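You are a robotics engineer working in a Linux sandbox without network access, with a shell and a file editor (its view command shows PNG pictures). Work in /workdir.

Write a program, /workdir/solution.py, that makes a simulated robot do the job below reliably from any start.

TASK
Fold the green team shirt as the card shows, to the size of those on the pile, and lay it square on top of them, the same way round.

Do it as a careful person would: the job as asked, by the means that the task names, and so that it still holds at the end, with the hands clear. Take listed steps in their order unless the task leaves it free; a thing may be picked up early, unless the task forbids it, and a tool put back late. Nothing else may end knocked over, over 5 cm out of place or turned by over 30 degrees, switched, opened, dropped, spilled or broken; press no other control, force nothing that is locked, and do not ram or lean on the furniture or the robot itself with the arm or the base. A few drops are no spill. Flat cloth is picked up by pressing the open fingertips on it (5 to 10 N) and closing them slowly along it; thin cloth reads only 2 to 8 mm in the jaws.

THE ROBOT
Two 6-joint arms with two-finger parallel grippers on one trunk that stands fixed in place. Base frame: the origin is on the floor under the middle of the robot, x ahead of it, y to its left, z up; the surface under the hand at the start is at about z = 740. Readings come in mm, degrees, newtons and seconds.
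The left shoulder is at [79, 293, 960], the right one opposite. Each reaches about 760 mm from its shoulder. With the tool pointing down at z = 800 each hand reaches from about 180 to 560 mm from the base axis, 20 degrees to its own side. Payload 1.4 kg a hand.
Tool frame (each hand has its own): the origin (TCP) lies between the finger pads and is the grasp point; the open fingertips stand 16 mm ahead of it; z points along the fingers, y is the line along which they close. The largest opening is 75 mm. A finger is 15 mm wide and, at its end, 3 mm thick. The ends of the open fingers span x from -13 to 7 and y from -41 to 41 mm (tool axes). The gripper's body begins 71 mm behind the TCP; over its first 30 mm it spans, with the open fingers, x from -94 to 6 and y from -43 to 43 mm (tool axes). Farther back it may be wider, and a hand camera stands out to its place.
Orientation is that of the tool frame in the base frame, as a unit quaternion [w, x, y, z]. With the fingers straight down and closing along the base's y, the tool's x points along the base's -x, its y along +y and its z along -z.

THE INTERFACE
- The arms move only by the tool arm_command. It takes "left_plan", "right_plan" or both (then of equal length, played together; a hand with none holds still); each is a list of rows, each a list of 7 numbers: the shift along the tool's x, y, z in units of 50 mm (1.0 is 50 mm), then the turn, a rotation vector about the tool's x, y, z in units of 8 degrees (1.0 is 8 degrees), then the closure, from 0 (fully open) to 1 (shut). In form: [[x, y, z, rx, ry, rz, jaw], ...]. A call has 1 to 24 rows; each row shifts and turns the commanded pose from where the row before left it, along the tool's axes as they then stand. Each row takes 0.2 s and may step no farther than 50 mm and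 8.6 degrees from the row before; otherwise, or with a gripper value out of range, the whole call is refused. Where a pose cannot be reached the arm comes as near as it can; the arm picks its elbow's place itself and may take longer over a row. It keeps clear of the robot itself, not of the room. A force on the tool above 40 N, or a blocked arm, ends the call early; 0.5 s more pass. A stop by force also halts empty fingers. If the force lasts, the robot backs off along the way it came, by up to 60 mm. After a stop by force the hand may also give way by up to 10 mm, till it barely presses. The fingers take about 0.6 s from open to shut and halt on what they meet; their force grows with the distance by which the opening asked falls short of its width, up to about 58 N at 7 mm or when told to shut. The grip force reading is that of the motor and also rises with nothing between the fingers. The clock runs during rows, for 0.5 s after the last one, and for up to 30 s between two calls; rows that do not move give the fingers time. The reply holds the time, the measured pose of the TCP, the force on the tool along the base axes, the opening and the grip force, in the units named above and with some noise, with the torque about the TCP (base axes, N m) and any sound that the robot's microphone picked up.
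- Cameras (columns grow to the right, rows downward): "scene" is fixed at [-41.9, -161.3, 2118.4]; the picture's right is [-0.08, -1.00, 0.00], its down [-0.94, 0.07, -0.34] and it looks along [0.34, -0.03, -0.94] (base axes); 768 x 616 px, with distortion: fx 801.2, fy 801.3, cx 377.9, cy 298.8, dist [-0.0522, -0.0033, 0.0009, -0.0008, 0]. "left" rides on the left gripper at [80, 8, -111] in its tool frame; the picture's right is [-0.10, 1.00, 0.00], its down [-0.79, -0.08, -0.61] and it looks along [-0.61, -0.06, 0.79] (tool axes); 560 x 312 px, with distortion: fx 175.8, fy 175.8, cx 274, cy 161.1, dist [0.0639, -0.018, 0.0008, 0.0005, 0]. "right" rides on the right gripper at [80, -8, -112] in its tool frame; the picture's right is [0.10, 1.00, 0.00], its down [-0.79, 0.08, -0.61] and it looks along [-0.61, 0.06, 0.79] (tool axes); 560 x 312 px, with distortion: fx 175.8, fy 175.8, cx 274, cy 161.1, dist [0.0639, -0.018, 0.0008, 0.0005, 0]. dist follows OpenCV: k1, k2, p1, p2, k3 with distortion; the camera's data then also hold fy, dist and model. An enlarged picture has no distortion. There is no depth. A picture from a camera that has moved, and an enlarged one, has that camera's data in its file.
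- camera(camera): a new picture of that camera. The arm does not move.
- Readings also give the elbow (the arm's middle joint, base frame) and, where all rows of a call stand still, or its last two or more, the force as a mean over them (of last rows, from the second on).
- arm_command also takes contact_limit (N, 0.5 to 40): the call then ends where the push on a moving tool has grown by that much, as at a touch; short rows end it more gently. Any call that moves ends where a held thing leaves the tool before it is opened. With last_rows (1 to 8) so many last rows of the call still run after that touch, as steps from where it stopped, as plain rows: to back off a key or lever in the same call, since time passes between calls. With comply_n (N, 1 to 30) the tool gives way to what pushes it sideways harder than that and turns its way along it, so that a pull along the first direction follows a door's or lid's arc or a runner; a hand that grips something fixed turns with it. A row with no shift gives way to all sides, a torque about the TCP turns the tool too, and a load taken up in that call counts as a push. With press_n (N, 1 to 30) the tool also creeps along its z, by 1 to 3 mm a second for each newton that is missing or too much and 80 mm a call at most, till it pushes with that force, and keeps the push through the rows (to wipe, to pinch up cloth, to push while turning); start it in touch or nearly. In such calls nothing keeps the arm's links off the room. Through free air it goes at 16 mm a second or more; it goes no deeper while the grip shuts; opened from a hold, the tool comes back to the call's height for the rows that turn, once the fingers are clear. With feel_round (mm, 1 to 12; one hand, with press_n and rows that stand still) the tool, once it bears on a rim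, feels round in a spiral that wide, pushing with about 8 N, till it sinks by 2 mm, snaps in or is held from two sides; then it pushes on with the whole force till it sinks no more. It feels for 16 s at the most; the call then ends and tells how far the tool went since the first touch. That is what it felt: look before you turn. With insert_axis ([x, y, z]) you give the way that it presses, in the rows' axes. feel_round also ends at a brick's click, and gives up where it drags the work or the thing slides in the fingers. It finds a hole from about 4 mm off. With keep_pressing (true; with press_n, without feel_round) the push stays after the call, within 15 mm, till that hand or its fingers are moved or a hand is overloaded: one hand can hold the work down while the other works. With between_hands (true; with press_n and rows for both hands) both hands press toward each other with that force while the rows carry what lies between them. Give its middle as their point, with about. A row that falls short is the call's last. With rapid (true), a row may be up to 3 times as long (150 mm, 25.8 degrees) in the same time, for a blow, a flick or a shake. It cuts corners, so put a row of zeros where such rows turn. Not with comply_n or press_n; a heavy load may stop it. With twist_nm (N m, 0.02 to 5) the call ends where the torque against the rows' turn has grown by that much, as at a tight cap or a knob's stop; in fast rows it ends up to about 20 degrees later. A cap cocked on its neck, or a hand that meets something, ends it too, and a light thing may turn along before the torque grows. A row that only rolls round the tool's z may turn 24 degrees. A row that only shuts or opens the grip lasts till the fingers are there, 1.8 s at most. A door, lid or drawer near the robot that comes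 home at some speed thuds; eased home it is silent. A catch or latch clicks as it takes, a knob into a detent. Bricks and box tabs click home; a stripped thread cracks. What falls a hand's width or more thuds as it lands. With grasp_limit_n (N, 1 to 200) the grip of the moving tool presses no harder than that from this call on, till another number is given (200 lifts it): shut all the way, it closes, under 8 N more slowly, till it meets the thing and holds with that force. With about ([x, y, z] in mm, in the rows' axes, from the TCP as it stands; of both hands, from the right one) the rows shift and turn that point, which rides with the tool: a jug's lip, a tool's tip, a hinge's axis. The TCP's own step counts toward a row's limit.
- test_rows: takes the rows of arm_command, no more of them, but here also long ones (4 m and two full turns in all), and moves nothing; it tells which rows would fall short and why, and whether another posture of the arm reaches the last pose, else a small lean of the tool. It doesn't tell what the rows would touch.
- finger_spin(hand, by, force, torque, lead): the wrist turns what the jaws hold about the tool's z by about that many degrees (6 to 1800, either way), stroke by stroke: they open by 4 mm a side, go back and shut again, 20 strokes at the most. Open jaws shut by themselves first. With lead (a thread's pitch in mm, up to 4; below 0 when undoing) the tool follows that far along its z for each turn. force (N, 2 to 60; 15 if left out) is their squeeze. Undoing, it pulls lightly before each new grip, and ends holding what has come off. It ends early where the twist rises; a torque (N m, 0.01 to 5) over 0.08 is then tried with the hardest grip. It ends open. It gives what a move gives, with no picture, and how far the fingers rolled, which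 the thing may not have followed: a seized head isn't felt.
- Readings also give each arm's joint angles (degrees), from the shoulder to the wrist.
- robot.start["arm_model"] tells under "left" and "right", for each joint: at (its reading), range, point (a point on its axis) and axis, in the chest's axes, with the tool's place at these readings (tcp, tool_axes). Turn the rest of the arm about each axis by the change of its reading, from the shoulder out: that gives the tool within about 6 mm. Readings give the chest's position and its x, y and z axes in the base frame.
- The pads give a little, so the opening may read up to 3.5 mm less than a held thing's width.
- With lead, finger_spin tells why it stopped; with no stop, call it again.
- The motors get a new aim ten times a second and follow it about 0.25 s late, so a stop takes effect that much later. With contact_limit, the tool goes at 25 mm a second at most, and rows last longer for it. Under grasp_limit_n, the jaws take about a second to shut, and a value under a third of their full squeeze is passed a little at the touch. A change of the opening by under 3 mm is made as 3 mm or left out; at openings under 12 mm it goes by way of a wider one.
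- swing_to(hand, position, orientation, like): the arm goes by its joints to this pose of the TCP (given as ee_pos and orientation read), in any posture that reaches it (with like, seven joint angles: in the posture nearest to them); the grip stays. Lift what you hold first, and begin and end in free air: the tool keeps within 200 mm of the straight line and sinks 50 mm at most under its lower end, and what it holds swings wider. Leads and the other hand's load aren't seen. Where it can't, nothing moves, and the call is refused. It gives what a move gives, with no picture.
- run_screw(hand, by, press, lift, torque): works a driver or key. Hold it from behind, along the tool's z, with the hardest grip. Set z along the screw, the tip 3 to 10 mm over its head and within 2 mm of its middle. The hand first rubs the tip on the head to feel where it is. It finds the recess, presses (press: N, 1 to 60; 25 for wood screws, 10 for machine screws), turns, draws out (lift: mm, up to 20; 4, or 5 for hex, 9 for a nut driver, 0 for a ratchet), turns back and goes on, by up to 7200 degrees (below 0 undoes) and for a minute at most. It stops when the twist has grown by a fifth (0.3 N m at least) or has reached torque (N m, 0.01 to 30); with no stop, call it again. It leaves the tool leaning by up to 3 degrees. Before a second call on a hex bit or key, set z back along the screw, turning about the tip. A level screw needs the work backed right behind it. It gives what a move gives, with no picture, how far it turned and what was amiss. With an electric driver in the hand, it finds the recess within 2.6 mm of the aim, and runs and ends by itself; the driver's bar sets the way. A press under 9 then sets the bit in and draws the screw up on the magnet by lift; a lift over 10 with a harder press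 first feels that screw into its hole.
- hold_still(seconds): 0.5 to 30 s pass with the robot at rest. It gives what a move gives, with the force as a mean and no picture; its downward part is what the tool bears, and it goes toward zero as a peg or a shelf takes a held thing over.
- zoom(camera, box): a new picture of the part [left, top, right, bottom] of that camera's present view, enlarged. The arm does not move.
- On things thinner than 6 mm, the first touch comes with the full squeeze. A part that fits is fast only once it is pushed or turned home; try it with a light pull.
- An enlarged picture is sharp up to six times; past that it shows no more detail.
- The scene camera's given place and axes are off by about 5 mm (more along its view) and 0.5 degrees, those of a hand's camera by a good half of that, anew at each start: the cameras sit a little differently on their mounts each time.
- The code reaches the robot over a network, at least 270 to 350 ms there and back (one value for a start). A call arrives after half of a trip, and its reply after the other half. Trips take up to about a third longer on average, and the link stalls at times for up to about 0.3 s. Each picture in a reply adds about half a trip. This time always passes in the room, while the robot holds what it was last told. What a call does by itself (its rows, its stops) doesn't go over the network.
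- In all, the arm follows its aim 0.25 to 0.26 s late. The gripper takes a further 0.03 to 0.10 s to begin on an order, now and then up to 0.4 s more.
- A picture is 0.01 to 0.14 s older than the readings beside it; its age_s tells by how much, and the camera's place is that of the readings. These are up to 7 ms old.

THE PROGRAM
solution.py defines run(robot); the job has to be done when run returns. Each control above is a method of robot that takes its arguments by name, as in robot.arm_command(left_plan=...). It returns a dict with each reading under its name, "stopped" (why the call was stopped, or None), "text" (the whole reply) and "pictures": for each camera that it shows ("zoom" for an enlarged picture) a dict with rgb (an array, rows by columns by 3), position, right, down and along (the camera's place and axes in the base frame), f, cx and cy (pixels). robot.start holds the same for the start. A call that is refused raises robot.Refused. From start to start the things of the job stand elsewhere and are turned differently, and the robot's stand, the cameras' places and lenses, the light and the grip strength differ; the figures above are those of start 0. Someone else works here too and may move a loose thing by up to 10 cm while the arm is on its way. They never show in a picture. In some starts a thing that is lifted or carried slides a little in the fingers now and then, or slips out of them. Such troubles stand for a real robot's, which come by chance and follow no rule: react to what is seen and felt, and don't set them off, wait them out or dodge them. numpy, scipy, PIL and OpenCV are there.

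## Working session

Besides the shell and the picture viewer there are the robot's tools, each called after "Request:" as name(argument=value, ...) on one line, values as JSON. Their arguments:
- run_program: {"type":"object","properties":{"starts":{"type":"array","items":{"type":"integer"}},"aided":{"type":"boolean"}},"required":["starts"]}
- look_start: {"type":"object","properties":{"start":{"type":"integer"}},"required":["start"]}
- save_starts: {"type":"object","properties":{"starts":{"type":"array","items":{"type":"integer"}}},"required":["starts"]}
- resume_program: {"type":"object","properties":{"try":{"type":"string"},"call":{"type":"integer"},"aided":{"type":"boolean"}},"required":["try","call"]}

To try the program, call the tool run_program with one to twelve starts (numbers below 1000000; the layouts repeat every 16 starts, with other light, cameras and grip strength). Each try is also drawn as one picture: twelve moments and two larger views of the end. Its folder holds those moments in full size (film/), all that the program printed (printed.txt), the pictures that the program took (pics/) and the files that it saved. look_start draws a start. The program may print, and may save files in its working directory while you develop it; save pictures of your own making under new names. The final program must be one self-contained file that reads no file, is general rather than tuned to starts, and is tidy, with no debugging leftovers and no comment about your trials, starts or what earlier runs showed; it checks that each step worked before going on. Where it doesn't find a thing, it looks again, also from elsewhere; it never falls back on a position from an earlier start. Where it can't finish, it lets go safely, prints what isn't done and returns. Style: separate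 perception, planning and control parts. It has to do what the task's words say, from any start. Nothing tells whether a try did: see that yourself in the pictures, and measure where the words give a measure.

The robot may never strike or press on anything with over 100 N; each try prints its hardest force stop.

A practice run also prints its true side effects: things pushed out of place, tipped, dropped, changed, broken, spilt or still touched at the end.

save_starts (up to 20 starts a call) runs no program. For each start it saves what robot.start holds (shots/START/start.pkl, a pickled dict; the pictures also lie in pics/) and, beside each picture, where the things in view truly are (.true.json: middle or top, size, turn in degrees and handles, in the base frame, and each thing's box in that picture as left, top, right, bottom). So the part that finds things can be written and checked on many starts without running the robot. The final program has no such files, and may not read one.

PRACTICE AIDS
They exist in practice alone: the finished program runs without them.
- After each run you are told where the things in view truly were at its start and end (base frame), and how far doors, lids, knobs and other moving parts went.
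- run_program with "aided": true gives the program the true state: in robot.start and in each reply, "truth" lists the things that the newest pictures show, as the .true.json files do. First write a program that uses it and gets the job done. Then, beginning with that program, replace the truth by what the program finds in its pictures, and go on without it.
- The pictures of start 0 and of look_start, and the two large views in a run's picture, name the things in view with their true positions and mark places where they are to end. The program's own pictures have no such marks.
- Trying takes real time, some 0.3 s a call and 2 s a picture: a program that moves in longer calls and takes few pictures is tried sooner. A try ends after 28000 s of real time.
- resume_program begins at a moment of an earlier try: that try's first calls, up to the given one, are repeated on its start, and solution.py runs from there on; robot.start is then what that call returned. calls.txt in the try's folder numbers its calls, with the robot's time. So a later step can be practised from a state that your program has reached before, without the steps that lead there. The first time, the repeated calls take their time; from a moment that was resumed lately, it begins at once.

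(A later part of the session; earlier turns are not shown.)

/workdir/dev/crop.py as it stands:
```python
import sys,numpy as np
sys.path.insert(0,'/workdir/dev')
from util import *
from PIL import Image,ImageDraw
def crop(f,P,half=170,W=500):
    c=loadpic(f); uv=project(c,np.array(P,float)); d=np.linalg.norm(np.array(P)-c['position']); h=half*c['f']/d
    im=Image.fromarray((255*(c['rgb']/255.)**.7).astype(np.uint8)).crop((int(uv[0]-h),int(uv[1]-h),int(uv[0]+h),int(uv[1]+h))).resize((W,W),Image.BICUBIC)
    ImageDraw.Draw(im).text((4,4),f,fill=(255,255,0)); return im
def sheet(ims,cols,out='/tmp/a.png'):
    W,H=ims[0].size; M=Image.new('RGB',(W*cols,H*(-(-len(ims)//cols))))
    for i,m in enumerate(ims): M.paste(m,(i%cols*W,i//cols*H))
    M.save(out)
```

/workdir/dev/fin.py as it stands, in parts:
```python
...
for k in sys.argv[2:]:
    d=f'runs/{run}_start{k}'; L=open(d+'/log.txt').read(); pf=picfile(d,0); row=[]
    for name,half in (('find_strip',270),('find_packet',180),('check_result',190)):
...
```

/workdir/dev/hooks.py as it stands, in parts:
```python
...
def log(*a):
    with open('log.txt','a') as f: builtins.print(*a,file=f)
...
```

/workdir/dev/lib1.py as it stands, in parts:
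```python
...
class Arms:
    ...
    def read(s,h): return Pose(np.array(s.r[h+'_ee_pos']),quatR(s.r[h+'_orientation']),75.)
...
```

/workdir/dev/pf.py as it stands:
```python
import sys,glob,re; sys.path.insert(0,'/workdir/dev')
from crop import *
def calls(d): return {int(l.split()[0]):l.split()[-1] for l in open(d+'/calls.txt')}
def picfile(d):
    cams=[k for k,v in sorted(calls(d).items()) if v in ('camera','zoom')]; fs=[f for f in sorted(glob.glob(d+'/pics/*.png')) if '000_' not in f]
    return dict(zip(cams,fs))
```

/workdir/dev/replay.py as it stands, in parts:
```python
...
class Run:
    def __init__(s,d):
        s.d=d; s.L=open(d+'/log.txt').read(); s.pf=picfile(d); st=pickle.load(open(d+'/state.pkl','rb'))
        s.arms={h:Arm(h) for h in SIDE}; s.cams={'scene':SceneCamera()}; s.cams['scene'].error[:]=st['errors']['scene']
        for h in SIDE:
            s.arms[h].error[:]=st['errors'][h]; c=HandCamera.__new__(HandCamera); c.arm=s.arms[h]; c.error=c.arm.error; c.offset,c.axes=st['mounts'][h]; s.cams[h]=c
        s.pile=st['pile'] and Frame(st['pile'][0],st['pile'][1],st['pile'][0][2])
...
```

Request:
run_program(starts=[176,177,179,180,181,182,184,185,186,188,190,191], aided=true)

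```text
start 176: the program ran to its end; ended at 195 s after 107 calls; force stops 0; side effects: none; picture: runs/014_start176/film.png
truly, at the start (base frame, mm): green team shirt middle [499.0, 65.0, 742.0], its own corners (two of the hem, then the upper outer ends) [[241.0, -119.0, 742.0], [238.0, 246.0, 743.0], [624.0, 340.0, 743.0], [628.0, -208.0, 743.0]], the middle of its top edge [723.0, 67.0, 742.0], 100% lying open; folded team shirt middle [334.0, -324.0, 792.0], turned -103.0 degrees; folded team shirt middle [335.0, -340.0, 771.0], turned -102.0 degrees; folded team shirt middle [342.0, -333.0, 750.0], turned -104.0 degrees
truly, at the end (base frame, mm): green team shirt middle [307.0, -320.0, 814.0], its own corners (two of the hem, then the upper outer ends) [[457.0, -262.0, 814.0], [395.0, -445.0, 818.0], [335.0, -284.0, 811.0], [318.0, -373.0, 808.0]], the middle of its top edge [415.0, -369.0, 804.0], 29% lying open; folded team shirt middle [334.0, -324.0, 792.0], turned -103.0 degrees; folded team shirt middle [335.0, -340.0, 771.0], turned -102.0 degrees; folded team shirt middle [342.0, -333.0, 750.0], turned -104.0 degrees

start 177: the program ran to its end; ended at 182 s after 110 calls; force stops 0; side effects: none; picture: runs/014_start177/film.png
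truly, at the start (base frame, mm): green team shirt middle [518.0, 131.0, 742.0], its own corners (two of the hem, then the upper outer ends) [[255.0, -47.0, 742.0], [261.0, 318.0, 743.0], [649.0, 403.0, 743.0], [640.0, -146.0, 743.0]], the middle of its top edge [742.0, 127.0, 742.0], 100% lying open; folded team shirt middle [454.0, -311.0, 792.0], turned -87.0 degrees; folded team shirt middle [461.0, -314.0, 771.0], turned -86.0 degrees; folded team shirt middle [465.0, -310.0, 750.0], turned -88.0 degrees
truly, at the end (base frame, mm): green team shirt middle [429.0, -308.0, 814.0], its own corners (two of the hem, then the upper outer ends) [[543.0, -179.0, 777.0], [536.0, -398.0, 813.0], [452.0, -265.0, 818.0], [459.0, -341.0, 810.0]], the middle of its top edge [560.0, -329.0, 804.0], 30% lying open; folded team shirt middle [454.0, -311.0, 792.0], turned -87.0 degrees; folded team shirt middle [461.0, -314.0, 771.0], turned -86.0 degrees; folded team shirt middle [465.0, -310.0, 750.0], turned -88.0 degrees

start 179: the program ran to its end; ended at 173 s after 100 calls; force stops 0; side effects: none; picture: runs/014_start179/film.png
truly, at the start (base frame, mm): green team shirt middle [498.0, 71.0, 742.0], its own corners (two of the hem, then the upper outer ends) [[249.0, -126.0, 742.0], [228.0, 238.0, 743.0], [609.0, 352.0, 743.0], [641.0, -196.0, 743.0]], the middle of its top edge [722.0, 84.0, 742.0], 100% lying open; folded team shirt middle [461.0, -420.0, 792.0], turned -102.0 degrees
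truly, at the end (base frame, mm): green team shirt middle [540.0, -279.0, 777.0], its own corners (two of the hem, then the upper outer ends) [[653.0, -332.0, 762.0], [554.0, -285.0, 741.0], [594.0, -437.0, 770.0], [518.0, -296.0, 748.0]], the middle of its top edge [597.0, -318.0, 745.0], 21% lying open

start 180: the program ran to its end; ended at 197 s after 107 calls; force stops 0; side effects: none; picture: runs/014_start180/film.png
truly, at the start (base frame, mm): green team shirt middle [478.0, 63.0, 742.0], its own corners (two of the hem, then the upper outer ends) [[261.0, -169.0, 742.0], [186.0, 188.0, 743.0], [545.0, 358.0, 743.0], [659.0, -180.0, 743.0]], the middle of its top edge [697.0, 109.0, 742.0], 100% lying open; folded team shirt middle [355.0, -439.0, 792.0], turned -119.0 degrees; folded team shirt middle [354.0, -442.0, 771.0], turned -118.0 degrees; folded team shirt middle [362.0, -440.0, 750.0], turned -121.0 degrees
truly, at the end (base frame, mm): green team shirt middle [479.0, -233.0, 766.0], its own corners (two of the hem, then the upper outer ends) [[590.0, -284.0, 757.0], [505.0, -325.0, 741.0], [509.0, -254.0, 761.0], [458.0, -248.0, 752.0]], the middle of its top edge [526.0, -260.0, 744.0], 20% lying open

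start 181: the program ran to its end; ended at 201 s after 116 calls; force stops 0; side effects: none; picture: runs/014_start181/film.png
truly, at the start (base frame, mm): green team shirt middle [455.0, 145.0, 742.0], its own corners (two of the hem, then the upper outer ends) [[210.0, -57.0, 742.0], [182.0, 307.0, 743.0], [560.0, 428.0, 743.0], [603.0, -119.0, 743.0]], the middle of its top edge [678.0, 162.0, 742.0], 100% lying open; folded team shirt middle [323.0, -308.0, 792.0], turned -100.0 degrees; folded team shirt middle [324.0, -322.0, 771.0], turned -99.0 degrees; folded team shirt middle [331.0, -318.0, 750.0], turned -102.0 degrees
truly, at the end (base frame, mm): green team shirt middle [299.0, -299.0, 813.0], its own corners (two of the hem, then the upper outer ends) [[448.0, -216.0, 811.0], [354.0, -425.0, 805.0], [341.0, -277.0, 815.0], [292.0, -359.0, 807.0]], the middle of its top edge [403.0, -379.0, 804.0], 31% lying open; folded team shirt middle [323.0, -307.0, 792.0], turned -101.0 degrees; folded team shirt middle [324.0, -322.0, 771.0], turned -99.0 degrees; folded team shirt middle [331.0, -318.0, 750.0], turned -102.0 degrees

start 182: the program ran to its end; ended at 197 s after 106 calls; force stops 0; side effects: none; picture: runs/014_start182/film.png
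truly, at the start (base frame, mm): green team shirt middle [483.0, 32.0, 742.0], its own corners (two of the hem, then the upper outer ends) [[206.0, -124.0, 742.0], [243.0, 239.0, 743.0], [637.0, 293.0, 743.0], [582.0, -254.0, 742.0]], the middle of its top edge [706.0, 10.0, 742.0], 100% lying open; folded team shirt middle [406.0, -473.0, 792.0], turned -91.0 degrees; folded team shirt middle [409.0, -480.0, 771.0], turned -90.0 degrees; folded team shirt middle [414.0, -476.0, 750.0], turned -93.0 degrees
truly, at the end (base frame, mm): green team shirt middle [476.0, -380.0, 800.0], its own corners (two of the hem, then the upper outer ends) [[558.0, -390.0, 741.0], [491.0, -476.0, 804.0], [537.0, -534.0, 792.0], [489.0, -382.0, 810.0]], the middle of its top edge [521.0, -427.0, 803.0], 24% lying open

start 184: the program ran to its end; ended at 189 s after 106 calls; force stops 0; side effects: none; picture: runs/014_start184/film.png
truly, at the start (base frame, mm): green team shirt middle [540.0, 71.0, 742.0], its own corners (two of the hem, then the upper outer ends) [[291.0, -126.0, 742.0], [270.0, 238.0, 743.0], [651.0, 352.0, 743.0], [682.0, -196.0, 743.0]], the middle of its top edge [764.0, 83.0, 742.0], 100% lying open; folded team shirt middle [434.0, -356.0, 792.0], turned -112.0 degrees; folded team shirt middle [433.0, -365.0, 771.0], turned -111.0 degrees; folded team shirt middle [441.0, -359.0, 750.0], turned -113.0 degrees
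truly, at the end (base frame, mm): green team shirt middle [411.0, -354.0, 814.0], its own corners (two of the hem, then the upper outer ends) [[571.0, -306.0, 820.0], [474.0, -476.0, 821.0], [446.0, -326.0, 811.0], [424.0, -395.0, 810.0]], the middle of its top edge [515.0, -421.0, 808.0], 30% lying open; folded team shirt middle [434.0, -356.0, 792.0], turned -112.0 degrees; folded team shirt middle [433.0, -365.0, 771.0], turned -111.0 degrees

start 185: the program ran to its end; ended at 84 s after 54 calls; force stops 0; side effects: none; picture: runs/014_start185/film.png
truly, at the start (base frame, mm): green team shirt middle [540.0, 155.0, 742.0], its own corners (two of the hem, then the upper outer ends) [[249.0, 27.0, 742.0], [321.0, 385.0, 743.0], [718.0, 399.0, 743.0], [610.0, -139.0, 743.0]], the middle of its top edge [759.0, 111.0, 742.0], 100% lying open; folded team shirt middle [418.0, -345.0, 792.0], turned -89.0 degrees; folded team shirt middle [424.0, -350.0, 771.0], turned -88.0 degrees; folded team shirt middle [426.0, -346.0, 750.0], turned -91.0 degrees
truly, at the end (base frame, mm): green team shirt middle [388.0, 175.0, 739.0], its own corners (two of the hem, then the upper outer ends) [[196.0, 124.0, 641.0], [183.0, 316.0, 698.0], [483.0, 129.0, 757.0], [514.0, 178.0, 756.0]], the middle of its top edge [601.0, 140.0, 742.0], 49% lying open
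Not done: a pose was out of reach

start 186: the program ran to its end; ended at 185 s after 106 calls; force stops 0; side effects: none; picture: runs/014_start186/film.png
truly, at the start (base frame, mm): green team shirt middle [519.0, 64.0, 742.0], its own corners (two of the hem, then the upper outer ends) [[314.0, -179.0, 742.0], [221.0, 173.0, 743.0], [571.0, 361.0, 743.0], [712.0, -169.0, 743.0]], the middle of its top edge [735.0, 121.0, 742.0], 100% lying open; folded team shirt middle [362.0, -353.0, 792.0], turned -88.0 degrees; folded team shirt middle [368.0, -358.0, 771.0], turned -87.0 degrees; folded team shirt middle [370.0, -353.0, 750.0], turned -90.0 degrees
truly, at the end (base frame, mm): green team shirt middle [331.0, -357.0, 812.0], its own corners (two of the hem, then the upper outer ends) [[449.0, -216.0, 767.0], [446.0, -455.0, 813.0], [353.0, -326.0, 812.0], [345.0, -391.0, 807.0]], the middle of its top edge [450.0, -383.0, 831.0], 30% lying open; folded team shirt middle [362.0, -353.0, 792.0], turned -88.0 degrees; folded team shirt middle [368.0, -358.0, 771.0], turned -87.0 degrees; folded team shirt middle [370.0, -353.0, 750.0], turned -90.0 degrees

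start 188: the program ran to its end; ended at 190 s after 106 calls; force stops 0; side effects: none; picture: runs/014_start188/film.png
truly, at the start (base frame, mm): green team shirt middle [532.0, 19.0, 742.0], its own corners (two of the hem, then the upper outer ends) [[275.0, -167.0, 742.0], [270.0, 197.0, 743.0], [655.0, 296.0, 743.0], [663.0, -253.0, 743.0]], the middle of its top edge [756.0, 23.0, 742.0], 100% lying open; folded team shirt middle [331.0, -337.0, 792.0], turned -92.0 degrees; folded team shirt middle [333.0, -344.0, 771.0], turned -91.0 degrees; folded team shirt middle [338.0, -340.0, 750.0], turned -93.0 degrees
truly, at the end (base frame, mm): green team shirt middle [439.0, -201.0, 784.0], its own corners (two of the hem, then the upper outer ends) [[558.0, -205.0, 753.0], [458.0, -263.0, 742.0], [457.0, -217.0, 788.0], [399.0, -208.0, 783.0]], the middle of its top edge [445.0, -228.0, 746.0], 19% lying open; folded team shirt middle [331.0, -337.0, 792.0], turned -92.0 degrees; folded team shirt middle [333.0, -344.0, 771.0], turned -91.0 degrees; folded team shirt middle [338.0, -340.0, 750.0], turned -93.0 degrees

start 190: the program ran to its end; ended at 207 s after 112 calls; force stops 0; side effects: none; picture: runs/014_start190/film.png
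truly, at the start (base frame, mm): green team shirt middle [530.0, 168.0, 742.0], its own corners (two of the hem, then the upper outer ends) [[302.0, -53.0, 742.0], [245.0, 307.0, 743.0], [613.0, 458.0, 743.0], [698.0, -84.0, 743.0]], the middle of its top edge [751.0, 202.0, 742.0], 100% lying open; folded team shirt middle [439.0, -268.0, 792.0], turned -96.0 degrees; folded team shirt middle [441.0, -278.0, 771.0], turned -95.0 degrees; folded team shirt middle [447.0, -275.0, 750.0], turned -97.0 degrees
truly, at the end (base frame, mm): green team shirt middle [423.0, -258.0, 815.0], its own corners (two of the hem, then the upper outer ends) [[535.0, -177.0, 809.0], [530.0, -362.0, 814.0], [438.0, -217.0, 811.0], [451.0, -286.0, 807.0]], the middle of its top edge [552.0, -252.0, 804.0], 29% lying open; folded team shirt middle [439.0, -268.0, 792.0], turned -96.0 degrees; folded team shirt middle [441.0, -278.0, 771.0], turned -95.0 degrees; folded team shirt middle [447.0, -275.0, 750.0], turned -97.0 degrees

start 191: the program ran to its end; ended at 194 s after 107 calls; force stops 0; side effects: none; picture: runs/014_start191/film.png
truly, at the start (base frame, mm): green team shirt middle [461.0, 25.0, 742.0], its own corners (two of the hem, then the upper outer ends) [[203.0, -160.0, 742.0], [199.0, 205.0, 743.0], [585.0, 301.0, 743.0], [591.0, -248.0, 743.0]], the middle of its top edge [685.0, 27.0, 742.0], 100% lying open; folded team shirt middle [361.0, -452.0, 792.0], turned -79.0 degrees; folded team shirt middle [367.0, -453.0, 771.0], turned -78.0 degrees; folded team shirt middle [372.0, -446.0, 750.0], turned -81.0 degrees
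truly, at the end (base frame, mm): green team shirt middle [334.0, -442.0, 811.0], its own corners (two of the hem, then the upper outer ends) [[422.0, -331.0, 771.0], [461.0, -491.0, 817.0], [337.0, -397.0, 811.0], [355.0, -463.0, 807.0]], the middle of its top edge [455.0, -419.0, 808.0], 29% lying open
```

```bash
cd /workdir; cat > dev/zs.py <<'E'
"""python zs.py run names(comma) W k... : zoom snaps by name; name:cam for a hand picture just before it"""
import sys; sys.path.insert(0,'/workdir/dev')
from pf import *
run,names,W=sys.argv[1],sys.argv[2].split(','),int(sys.argv[3]); ims=[]
for k in sys.argv[4:]:
    d=f'runs/{run}_start{k}'; L=open(d+'/log.txt').read(); pf=picfile(d); v=(re.findall('VARIANT (.*)',L) or [''])[0]
    for n in names:
        n,_,cam=n.replace('_',' ').partition(':'); n,_,i=n.partition('#'); m=re.findall('snap '+n+r' c(\d+)',L); i=int(i or -1)
        if not m or i>=len(m): ims.append(Image.new('RGB',(W,W))); continue
        c=int(m[i]); f=[f for q,f in pf.items() if q<=c and (cam or 'zoom') in f][-1]; im=Image.open(f).convert('RGB')
        if cam: im=im.crop((110,0,450,312))
        im=Image.fromarray((255*(np.array(im)/255.)**.7).astype(np.uint8)).resize((W,W),Image.BICUBIC); ImageDraw.Draw(im).text((4,4),f'{k} {n} {v}',fill=(255,0,0)); ims.append(im)
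sheet(ims,len(names))
E
ls runs/014_start176/pics | tail -8 | tr '\n' ' '; for k in 176 177 179 180 181 182 184 185 186 188 190 191; do echo "== $k $(grep VARIANT runs/014_start$k/log.txt) $(grep -B1 'snap clamped' runs/014_start$k/log.txt | head -1 | sed 's/.*at=//') ops $(sed -n '/snap clamped/,/snap laid/p' runs/014_start$k/log.txt | grep ' right n' | sed 's/.*op=//' | tr '\n' ' ')"; done; python dev/zs.py 014 clamped,hanging,hanging:left,laid,released,end 310 176 177 179 180 181 182
```

```text
124_right.json 124_right.png 127_right.json 127_right.png 129_zoom.json 129_zoom.png 130_scene.json 130_scene.png == 176 VARIANT (52, -39, 8, 0, 0) [447.  31. 767.] [149. -39.  -2.] err=[19.4 19.3 39. ] F=[1.7, 2.4, 7.9] op=10.4 ops 10.4 9.5 9.5 
== 177 VARIANT (52, -42, 8, 0, 0) [445.  56. 772.] [151. -41.  -3.] err=[20.8 25.4 42.8] F=[2.5, 3.3, 9.1] op=8.2 ops 7.8 7.4 7.4 
== 179 VARIANT (63, -39, 8, 0, 0) [482.  -5. 767.] [138. -39.  -6.] err=[23.5 18.5 38.7] F=[3.6, 4.1, 8.3] op=31.5 ops 31.5 25.3 24.8 
== 180 VARIANT (63, -42, 8, 0, 0) [444.  26. 771.] [146. -40.  -3.] err=[18.9 22.  40.4] F=[2.1, 3.7, 8.9] op=31.0 ops 30.8 28.2 28.2 
== 181 VARIANT (52, -40.5, 4, 0, 0) [448.  44. 773.] [148. -41.  -3.] err=[13.  12.7 26.9] F=[2.2, 3.9, 5.7] op=7.4 ops 7.3 7.1 7.1 
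== 182 VARIANT (63, -40.5, 4, 0, 0) [463.  -5. 771.] [137. -40.  -6.] err=[13.9 12.9 24.2] F=[2.3, 2.2, 5.3] op=24.5 ops 24.5 24.1 23.8 
== 184 VARIANT (52, -40.5, 13, 0, 0) [448.  45. 769.] [150. -39.  -5.] err=[30.3 28.4 65.5] F=[1.8, 2.4, 14.9] op=8.8 ops 8.7 7.8 7.7 
== 185 VARIANT (63, -40.5, 13, 0, 0)  ops 
== 186 VARIANT (57, -40.5, 8, 7, 0) [449.  -6. 768.] [143. -40.   1.] err=[19.8 13.3 37.3] F=[1.4, 2.7, 8.0] op=8.2 ops 8.0 7.8 7.8 
== 188 VARIANT (57, -40.5, 8, 13, 0) [453.   7. 764.] [147. -40.   4.] err=[18.5 16.7 32.2] F=[1.7, 4.3, 7.1] op=29.9 ops 29.6 29.0 29.0 
== 190 VARIANT (57, -44, 8, 0, 0) [444.  40. 777.] [150. -43.  -3.] err=[19.4 22.8 46. ] F=[0.8, 3.2, 10.8] op=6.6 ops 6.2 6.0 5.3 
== 191 VARIANT (57, -40.5, 8, 0, 12) [463.   6. 766.] [-84. -40.   1.] err=[28.3 15.5 38.3] F=[2.7, 1.2, 7.6] op=8.1 ops 7.8 7.3 7.3 
```

View /tmp/a.png

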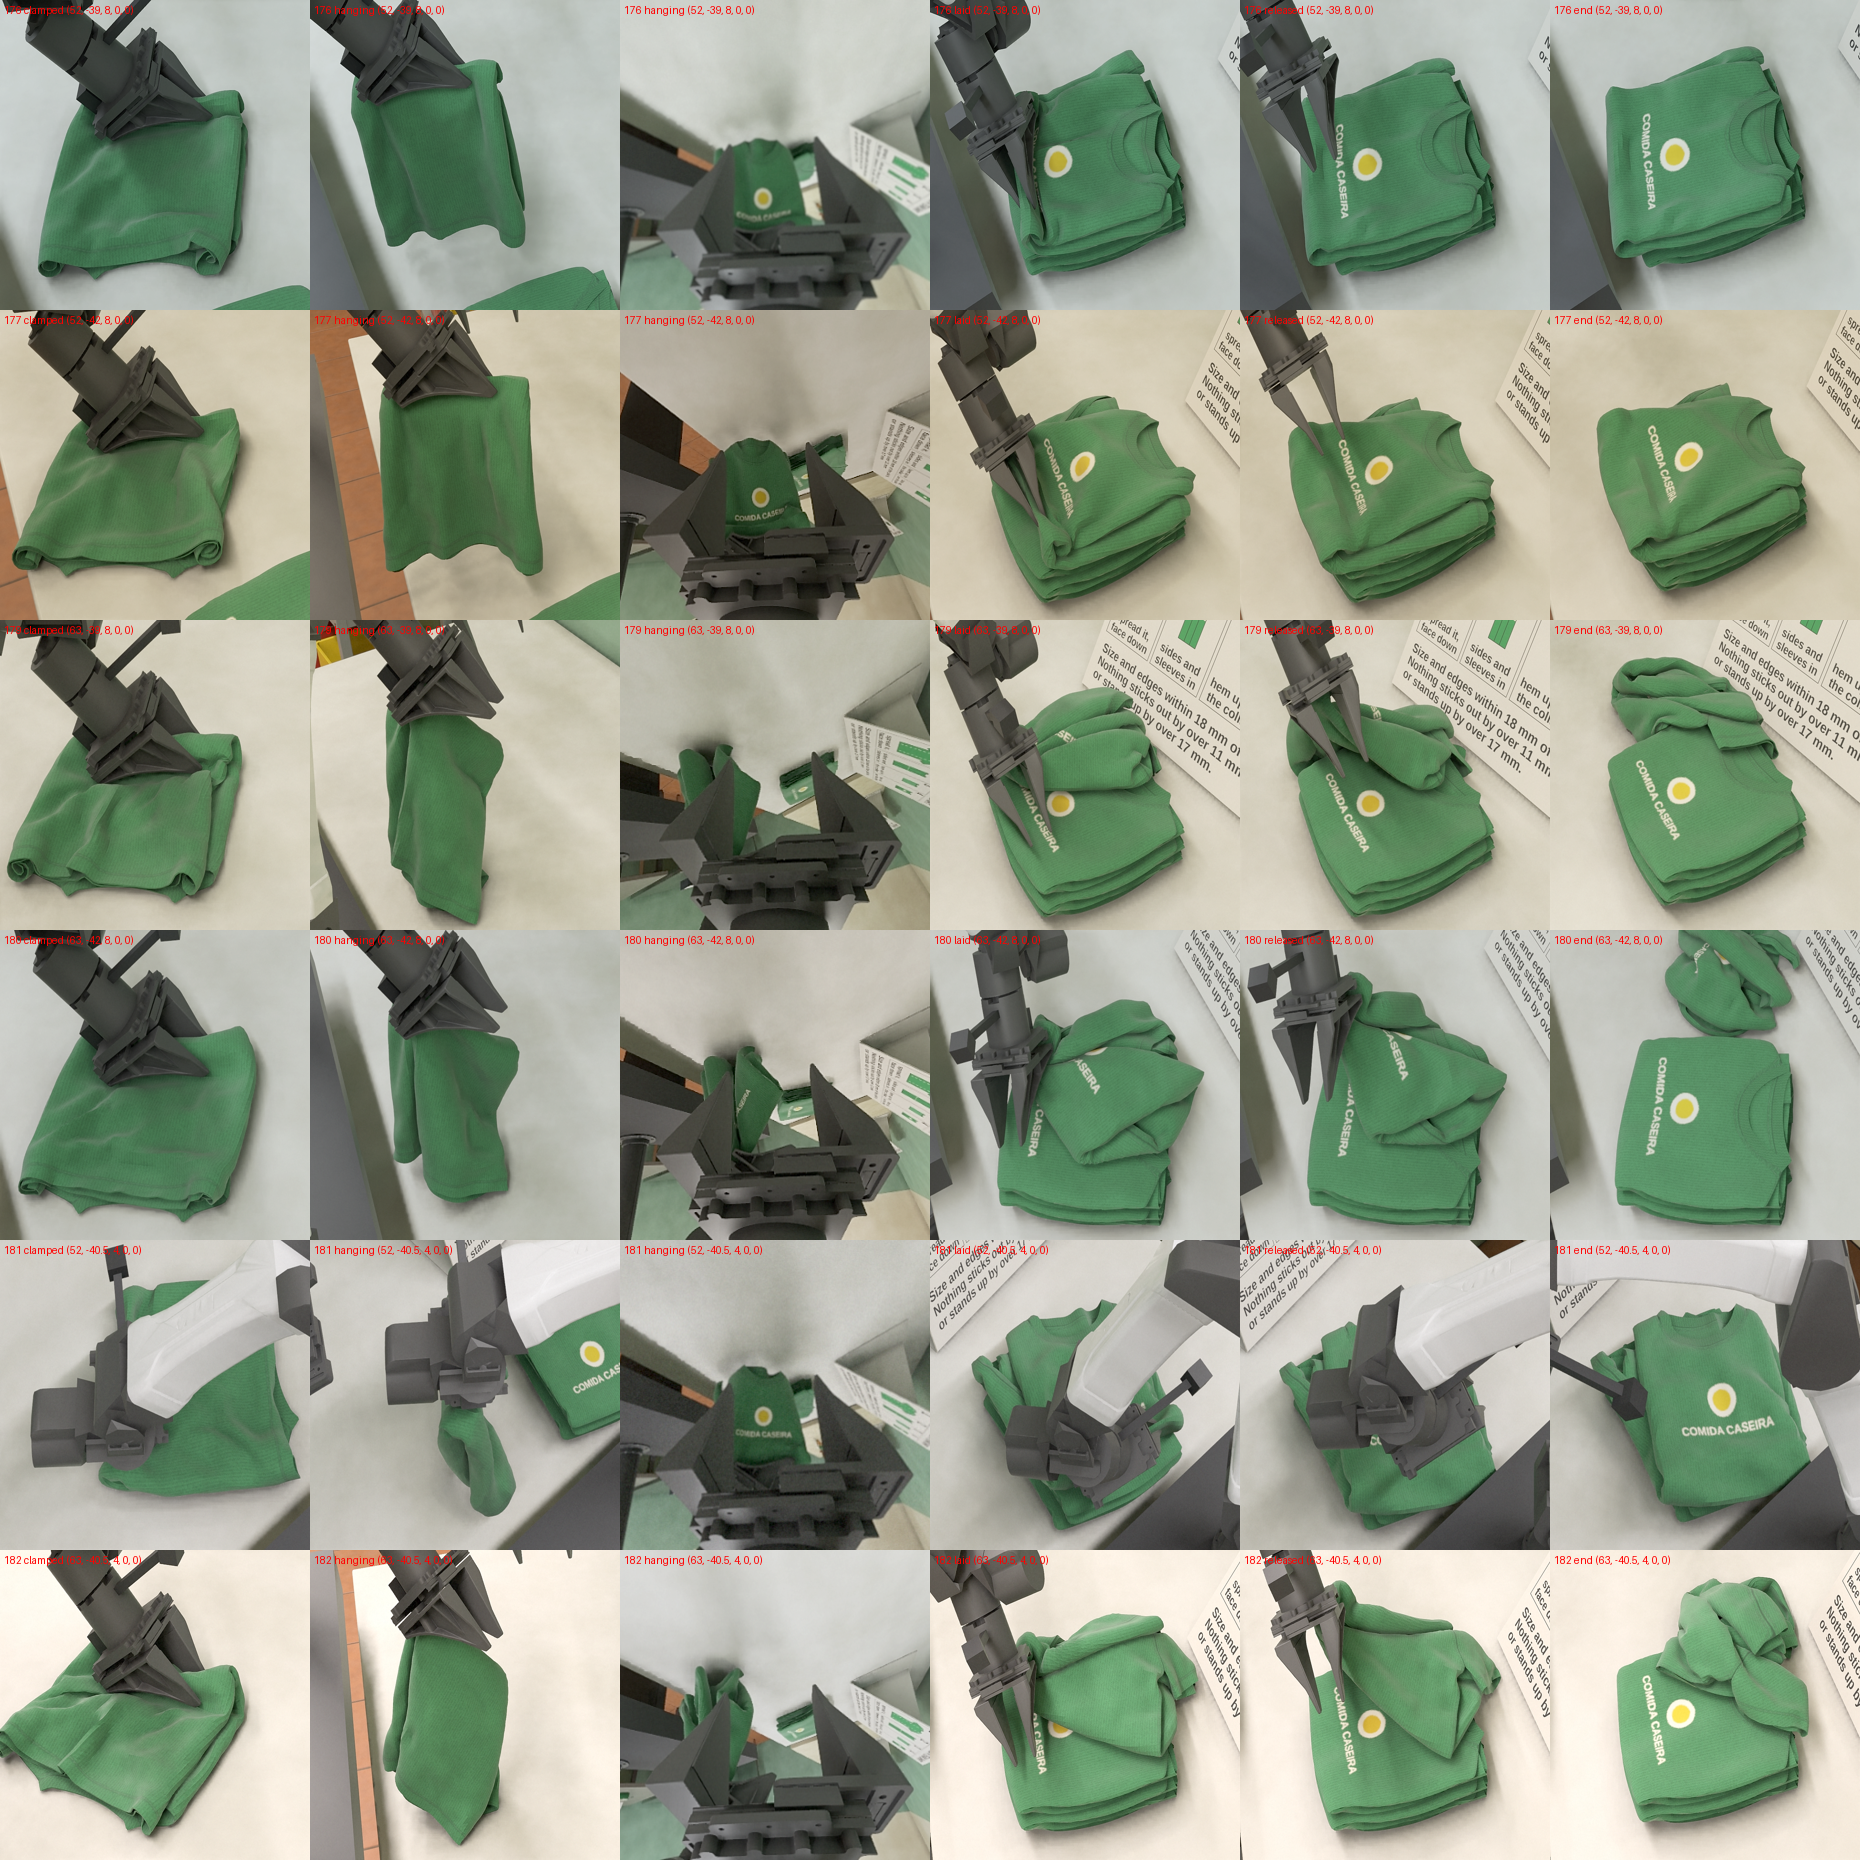

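```bash
cd /workdir; python dev/zs.py 014 clamped,hanging,hanging:left,laid,released,end 310 184 186 188 190 191;  for k in 176 177 181 184 186 190 191; do echo "== $k $(grep -o 'rt=[0-9]*' runs/014_start$k/log.txt | tail -1)"; grep -E "snap (hem|clamped|laid|settled|end)|print at" runs/014_start$k/log.txt | sed 's/ true .*//; s/top [0-9]* corners/C/' | cut -c1-190; done; tail -12 runs/014_start185/log.txt | cut -c1-250
```

```text
== 176 rt=1869
  snap hem laid c55 own [[433,-115,50],[429,65,43],[388,-54,17],[393,23,14],[489,-12,2]] C [[263,75,10],[275,-130,5],[482,-124,10],[476,83,6],[489,-12,2]] top 65
  snap hem free c57 own [[498,-111,31],[497,52,23],[389,-55,17],[394,23,15],[489,-12,2]] C [[275,-130,5],[510,-123,21],[505,73,22],[263,75,10],[489,-12,2]] top 39
  snap clamped c85 own [[107,-95,23],[111,72,22],[-2,-34,15],[8,49,13],[99,10,2]] C [[116,-106,13],[119,94,18],[-82,102,28],[-108,-86,5],[99,10,2]] top 42
  snap laid c94 own [[104,87,15],[84,-104,16],[-10,39,8],[-6,-51,5],[86,-26,1]] C [[-106,-92,30],[81,-114,3],[93,115,17],[-88,97,14],[86,-26,1]] top 50
  snap settled c97 own [[103,88,15],[84,-104,16],[-10,39,8],[-7,-51,5],[86,-26,1]] C [[-106,-92,30],[81,-114,3],[93,115,17],[-88,97,14],[86,-26,1]] top 50
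  snap end c106 own [[105,87,11],[84,-105,15],[-10,39,8],[-7,-52,5],[87,-27,1]] C [[-138,-95,20],[85,-111,12],[97,112,1],[-120,102,18],[87,-27,1]] top 38
    print at [-46.4 -11. ] -6.0
    print at [-46.4 -11. ] -6.0
== 177 rt=1881
  snap hem laid c54 own [[432,-99,46],[421,92,40],[374,-59,19],[393,16,17],[484,-2,2]] C [[259,90,7],[265,-114,17],[481,-98,7],[473,92,8],[484,-2,2]] top 62
  snap hem free c56 own [[498,-93,18],[472,92,31],[375,-60,19],[392,16,17],[484,-3,2]] C [[259,90,7],[265,-114,16],[498,-115,15],[483,106,28],[484,-3,2]] top 41
  snap clamped c84 own [[109,-87,13],[91,97,22],[-16,-50,11],[10,19,13],[96,2,2]] C [[107,-113,13],[98,112,21],[-108,93,16],[-117,-87,8],[96,2,2]] top 42
  snap laid c93 own [[105,128,-16],[97,-87,11],[13,42,16],[19,-33,8],[122,-23,0]] C [[-79,104,10],[-95,-97,13],[95,-116,0],[105,128,-16],[122,-23,0]] top 45
    print at [-10.4 -11. ] -8.6
    print at [-21.1  -6.2] -9.4
  snap settled c100 own [[95,131,-20],[79,-86,10],[-1,51,15],[4,-26,7],[106,-19,1]] C [[-112,-83,14],[75,-117,4],[102,126,-13],[-90,115,6],[106,-19,1]] top 45
  snap end c109 own [[96,131,-25],[79,-87,10],[1,50,15],[4,-26,7],[106,-19,1]] C [[-136,-76,23],[75,-118,3],[102,127,-18],[-111,113,21],[106,-19,1]] top 42
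    print at [-25.3  -7.1] -8.9
    print at [-25.3  -7.1] -8.9
== 181 rt=1850
  snap hem laid c60 own [[423,-125,43],[424,56,48],[378,-69,16],[389,16,25],[481,-26,2]] C [[260,81,19],[251,-124,11],[469,-129,8],[477,70,8],[481,-26,2]] top 63
  snap hem free c62 own [[464,-127,40],[469,37,39],[378,-69,16],[389,16,24],[481,-26,2]] C [[260,81,19],[250,-124,11],[483,-141,31],[477,71,6],[481,-26,2]] top 49
  snap clamped c90 own [[104,-94,32],[100,80,25],[6,-43,13],[7,49,18],[105,14,2]] C [[119,-107,18],[113,99,16],[-90,90,18],[-108,-89,9],[105,14,2]] top 46
  snap laid c99 own [[113,101,9],[82,-115,4],[29,21,14],[4,-69,4],[116,-59,4]] C [[-95,-98,31],[114,-114,3],[112,110,7],[-84,97,20],[116,-59,4]] top 51
    print at [-10.2 -16.1] -13.7
    print at [-25.3  -9.2] -15.2
  snap settled c106 own [[107,108,9],[53,-115,4],[12,28,13],[-20,-62,4],[93,-61,3]] C [[-111,-86,12],[86,-116,3],[106,117,7],[-95,115,22],[93,-61,3]] top 54
  snap end c115 own [[107,108,8],[53,-115,2],[13,28,12],[-20,-62,4],[93,-61,1]] C [[-148,-68,16],[87,-116,1],[107,117,6],[-94,121,12],[93,-61,1]] top 37
    print at [-29.2  -8.4] -19.3
    print at [-29.2  -8.4] -19.3
== 184 rt=1843
  snap hem laid c54 own [[440,-131,34],[434,59,40],[390,-66,17],[398,2,9],[490,-13,2]] C [[261,65,14],[283,-150,4],[487,-129,6],[473,81,6],[490,-13,2]] top 58
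  snap hem free c56 own [[511,-111,22],[482,59,16],[389,-66,17],[398,2,9],[490,-14,2]] C [[261,65,15],[283,-150,4],[516,-130,13],[495,80,22],[490,-14,2]] top 39
  snap clamped c84 own [[116,-88,20],[98,89,13],[-4,-36,14],[13,37,10],[98,17,2]] C [[116,-109,11],[110,109,16],[-111,95,18],[-105,-91,5],[98,17,2]] top 39
  snap laid c93 own [[109,94,16],[82,-98,19],[1,30,8],[6,-42,6],[100,-33,6]] C [[-98,-105,21],[85,-121,22],[105,110,5],[-85,97,11],[100,-33,6]] top 52
  snap settled c96 own [[109,94,16],[82,-98,19],[1,30,8],[6,-42,6],[100,-33,6]] C [[-99,-104,21],[85,-121,22],[105,110,5],[-85,97,11],[100,-33,6]] top 52
  snap end c105 own [[110,95,17],[82,-99,18],[1,30,8],[6,-42,7],[100,-33,5]] C [[-136,-102,21],[85,-121,22],[105,110,5],[-107,101,26],[100,-33,5]] top 42
    print at [-36.3 -22.5] -5.8
    print at [-36.3 -22.5] -5.8
== 186 rt=1918
  snap hem laid c54 own [[445,-134,33],[430,72,49],[398,-67,12],[398,1,16],[499,-17,2]] C [[269,70,13],[294,-152,10],[496,-132,5],[477,86,8],[499,-17,2]] top 60
  snap hem free c56 own [[529,-101,20],[491,64,38],[398,-67,12],[399,3,16],[499,-17,2]] C [[268,70,12],[294,-152,10],[533,-118,8],[502,81,36],[499,-17,2]] top 48
  snap clamped c84 own [[115,-85,15],[106,95,22],[-12,-34,6],[-4,36,15],[91,9,2]] C [[113,-105,17],[110,113,18],[-109,107,16],[-108,-90,16],[91,9,2]] top 42
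  snap laid c93 own [[101,134,-30],[91,-104,11],[1,25,9],[-9,-39,4],[96,-33,32]] C [[-91,100,26],[-96,-106,28],[90,-125,3],[101,134,-30],[96,-33,32]] top 55
  snap settled c96 own [[101,133,-30],[91,-104,11],[1,25,9],[-10,-39,4],[96,-33,32]] C [[-91,100,26],[-96,-106,28],[89,-125,3],[101,133,-30],[96,-33,32]] top 56
  snap end c105 own [[100,132,-35],[91,-106,10],[1,25,9],[-9,-40,4],[97,-34,28]] C [[-128,-107,13],[89,-125,0],[100,132,-35],[-106,107,15],[97,-34,28]] top 42
    print at [-47.5 -13.6] -9.9
    print at [-47.5 -13.6] -9.9
== 190 rt=1893
  snap hem laid c60 own [[432,-111,32],[440,81,36],[377,-51,19],[403,-1,19],[491,-8,2]] C [[269,87,12],[273,-115,10],[479,-110,10],[481,87,8],[491,-8,2]] top 55
  snap hem free c62 own [[508,-82,2],[492,81,22],[378,-50,18],[402,0,20],[491,-8,2]] C [[269,87,12],[273,-115,10],[510,-120,15],[501,91,20],[491,-8,2]] top 41
  snap clamped c90 own [[117,-64,2],[107,99,18],[-14,-25,16],[16,23,13],[101,13,2]] C [[114,-102,11],[117,109,17],[-101,110,15],[-97,-85,6],[101,13,2]] top 47
  snap laid c99 own [[91,98,6],[105,-86,11],[-2,49,8],[19,-20,5],[115,25,1]] C [[-80,-102,7],[101,-104,7],[85,120,-2],[-91,104,23],[115,25,1]] top 47
  snap settled c102 own [[91,98,6],[105,-86,11],[-2,49,8],[18,-20,5],[114,25,1]] C [[-80,-102,7],[101,-104,7],[84,121,-2],[-92,103,23],[114,25,1]] top 47
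  snap end c111 own [[91,98,6],[105,-86,11],[-2,49,8],[18,-19,4],[115,25,1]] C [[-98,-103,24],[101,-105,7],[84,120,-3],[-99,106,14],[115,25,1]] top 49
    print at [-21.8  -4.2] 13.1
    print at [-21.8  -4.2] 13.1
== 191 rt=1691
  snap hem laid c61 own [[460,-125,56],[435,65,48],[405,-78,13],[403,-13,19],[505,-9,2]] C [[277,68,15],[296,-157,15],[484,-156,42],[488,84,8],[505,-9,2]] top 71
  snap hem free c63 own [[526,-121,6],[507,63,28],[405,-78,13],[403,-12,20],[505,-9,2]] C [[276,68,14],[297,-157,16],[529,-147,13],[516,78,13],[505,-9,2]] top 35
  snap clamped c85 own [[93,-93,4],[95,88,28],[-24,-36,12],[-15,27,15],[86,20,2]] C [[93,-117,15],[105,105,14],[-108,105,14],[-127,-86,29],[86,20,2]] top 44
  snap laid c94 own [[98,105,-31],[108,-62,14],[3,51,8],[9,-16,3],[115,9,7]] C [[-73,112,20],[-75,-93,23],[118,-82,8],[97,122,-3],[115,9,7]] top 53
  snap settled c97 own [[98,105,-31],[108,-62,14],[3,51,8],[9,-16,3],[115,9,7]] C [[-73,112,20],[-75,-93,23],[117,-81,8],[96,122,-4],[115,9,7]] top 52
  snap end c106 own [[98,102,-31],[108,-62,14],[3,52,8],[9,-16,4],[115,9,5]] C [[-112,113,14],[-96,-101,20],[118,-82,7],[97,122,-6],[115,9,5]] top 39
    print at [-39.6  -3.6] 6.5
    print at [-39.6  -3.6] 6.5
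   test left hand would fall short: row 5 (row 5: joint 4 at its end (1 is at the shoulder); short by 44.0 mm and 0.0 degrees; no clear posture reaches the last pose from here; i
   test left hand would fall short: row 5 (row 5: joint 4 at its end (1 is at the shoulder); short by 77.0 mm and 0.0 degrees; no clear posture reaches the last pose from here; i
  c51 t=74.8 rt=448 left n=6 room=8 at=[319. 286. 789.] [-102.   32.   -6.] err=[2.1 1.5 1.8] F=[-0.9, 0.3, 1.1] op=47.9
  c51 t=74.8 rt=448 right n=6 room=37 at=[280. 112. 788.] [78. 32.  0.] err=[1.8 0.2 2.6] F=[-3.5, -5.6, 2.2] op=47.7
  c52 t=78.5 rt=517 left n=14 room=8 at=[337. 280. 762.] [-102.   32.   -7.] err=[-5.6 -2.4 12.2] F=[-1.8, 0.9, 10.2] op=2.7
  c52 t=78.5 rt=517 right n=14 room=40 at=[296. 114. 765.] [78. 33.  1.] err=[ 7.3 29.  29.4] F=[-1.5, -1.2, 7.2] op=3.8
take_hem c45-52 cpu 0.1 -> {'left': <<run_path>.Grip object at 0x7f6094af3070>, 'right': <<run_path>.Grip o
   STOP None ['left hand out of reach, approached as far as the arm can: row 10 (row 10: joint 4, 6 at its end (1 is at the shoulder); short by 8.0 mm and 1.0 degrees)']
  c53 t=81.3 rt=580 left n=12 room=-7 at=[293. 297. 970.] [-102.   32.    2.] err=[0. 0. 0.] F=[1.2, -0.4, -1.0] op=2.7
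  c53 t=81.3 rt=580 right n=12 room=28 at=[254. 109. 973.] [78. 32.  0.] err=[0. 0. 0.] F=[-2.8, -4.2, -3.7] op=3.8
  c54 t=84.2 rt=632 left n=10 room=-0 at=[293. 298. 971.] [-102.   32.    3.] err=[ 0.6  0.6 -2.1] F=[0.3, 0.3, -0.9] op=39.9
  c54 t=84.2 rt=632 right n=10 room=33 at=[254. 108. 977.] [78. 32.  0.] err=[-0.1 -0.9  0.9] F=[-0.1, -0.1, -0.8] op=39.7
```

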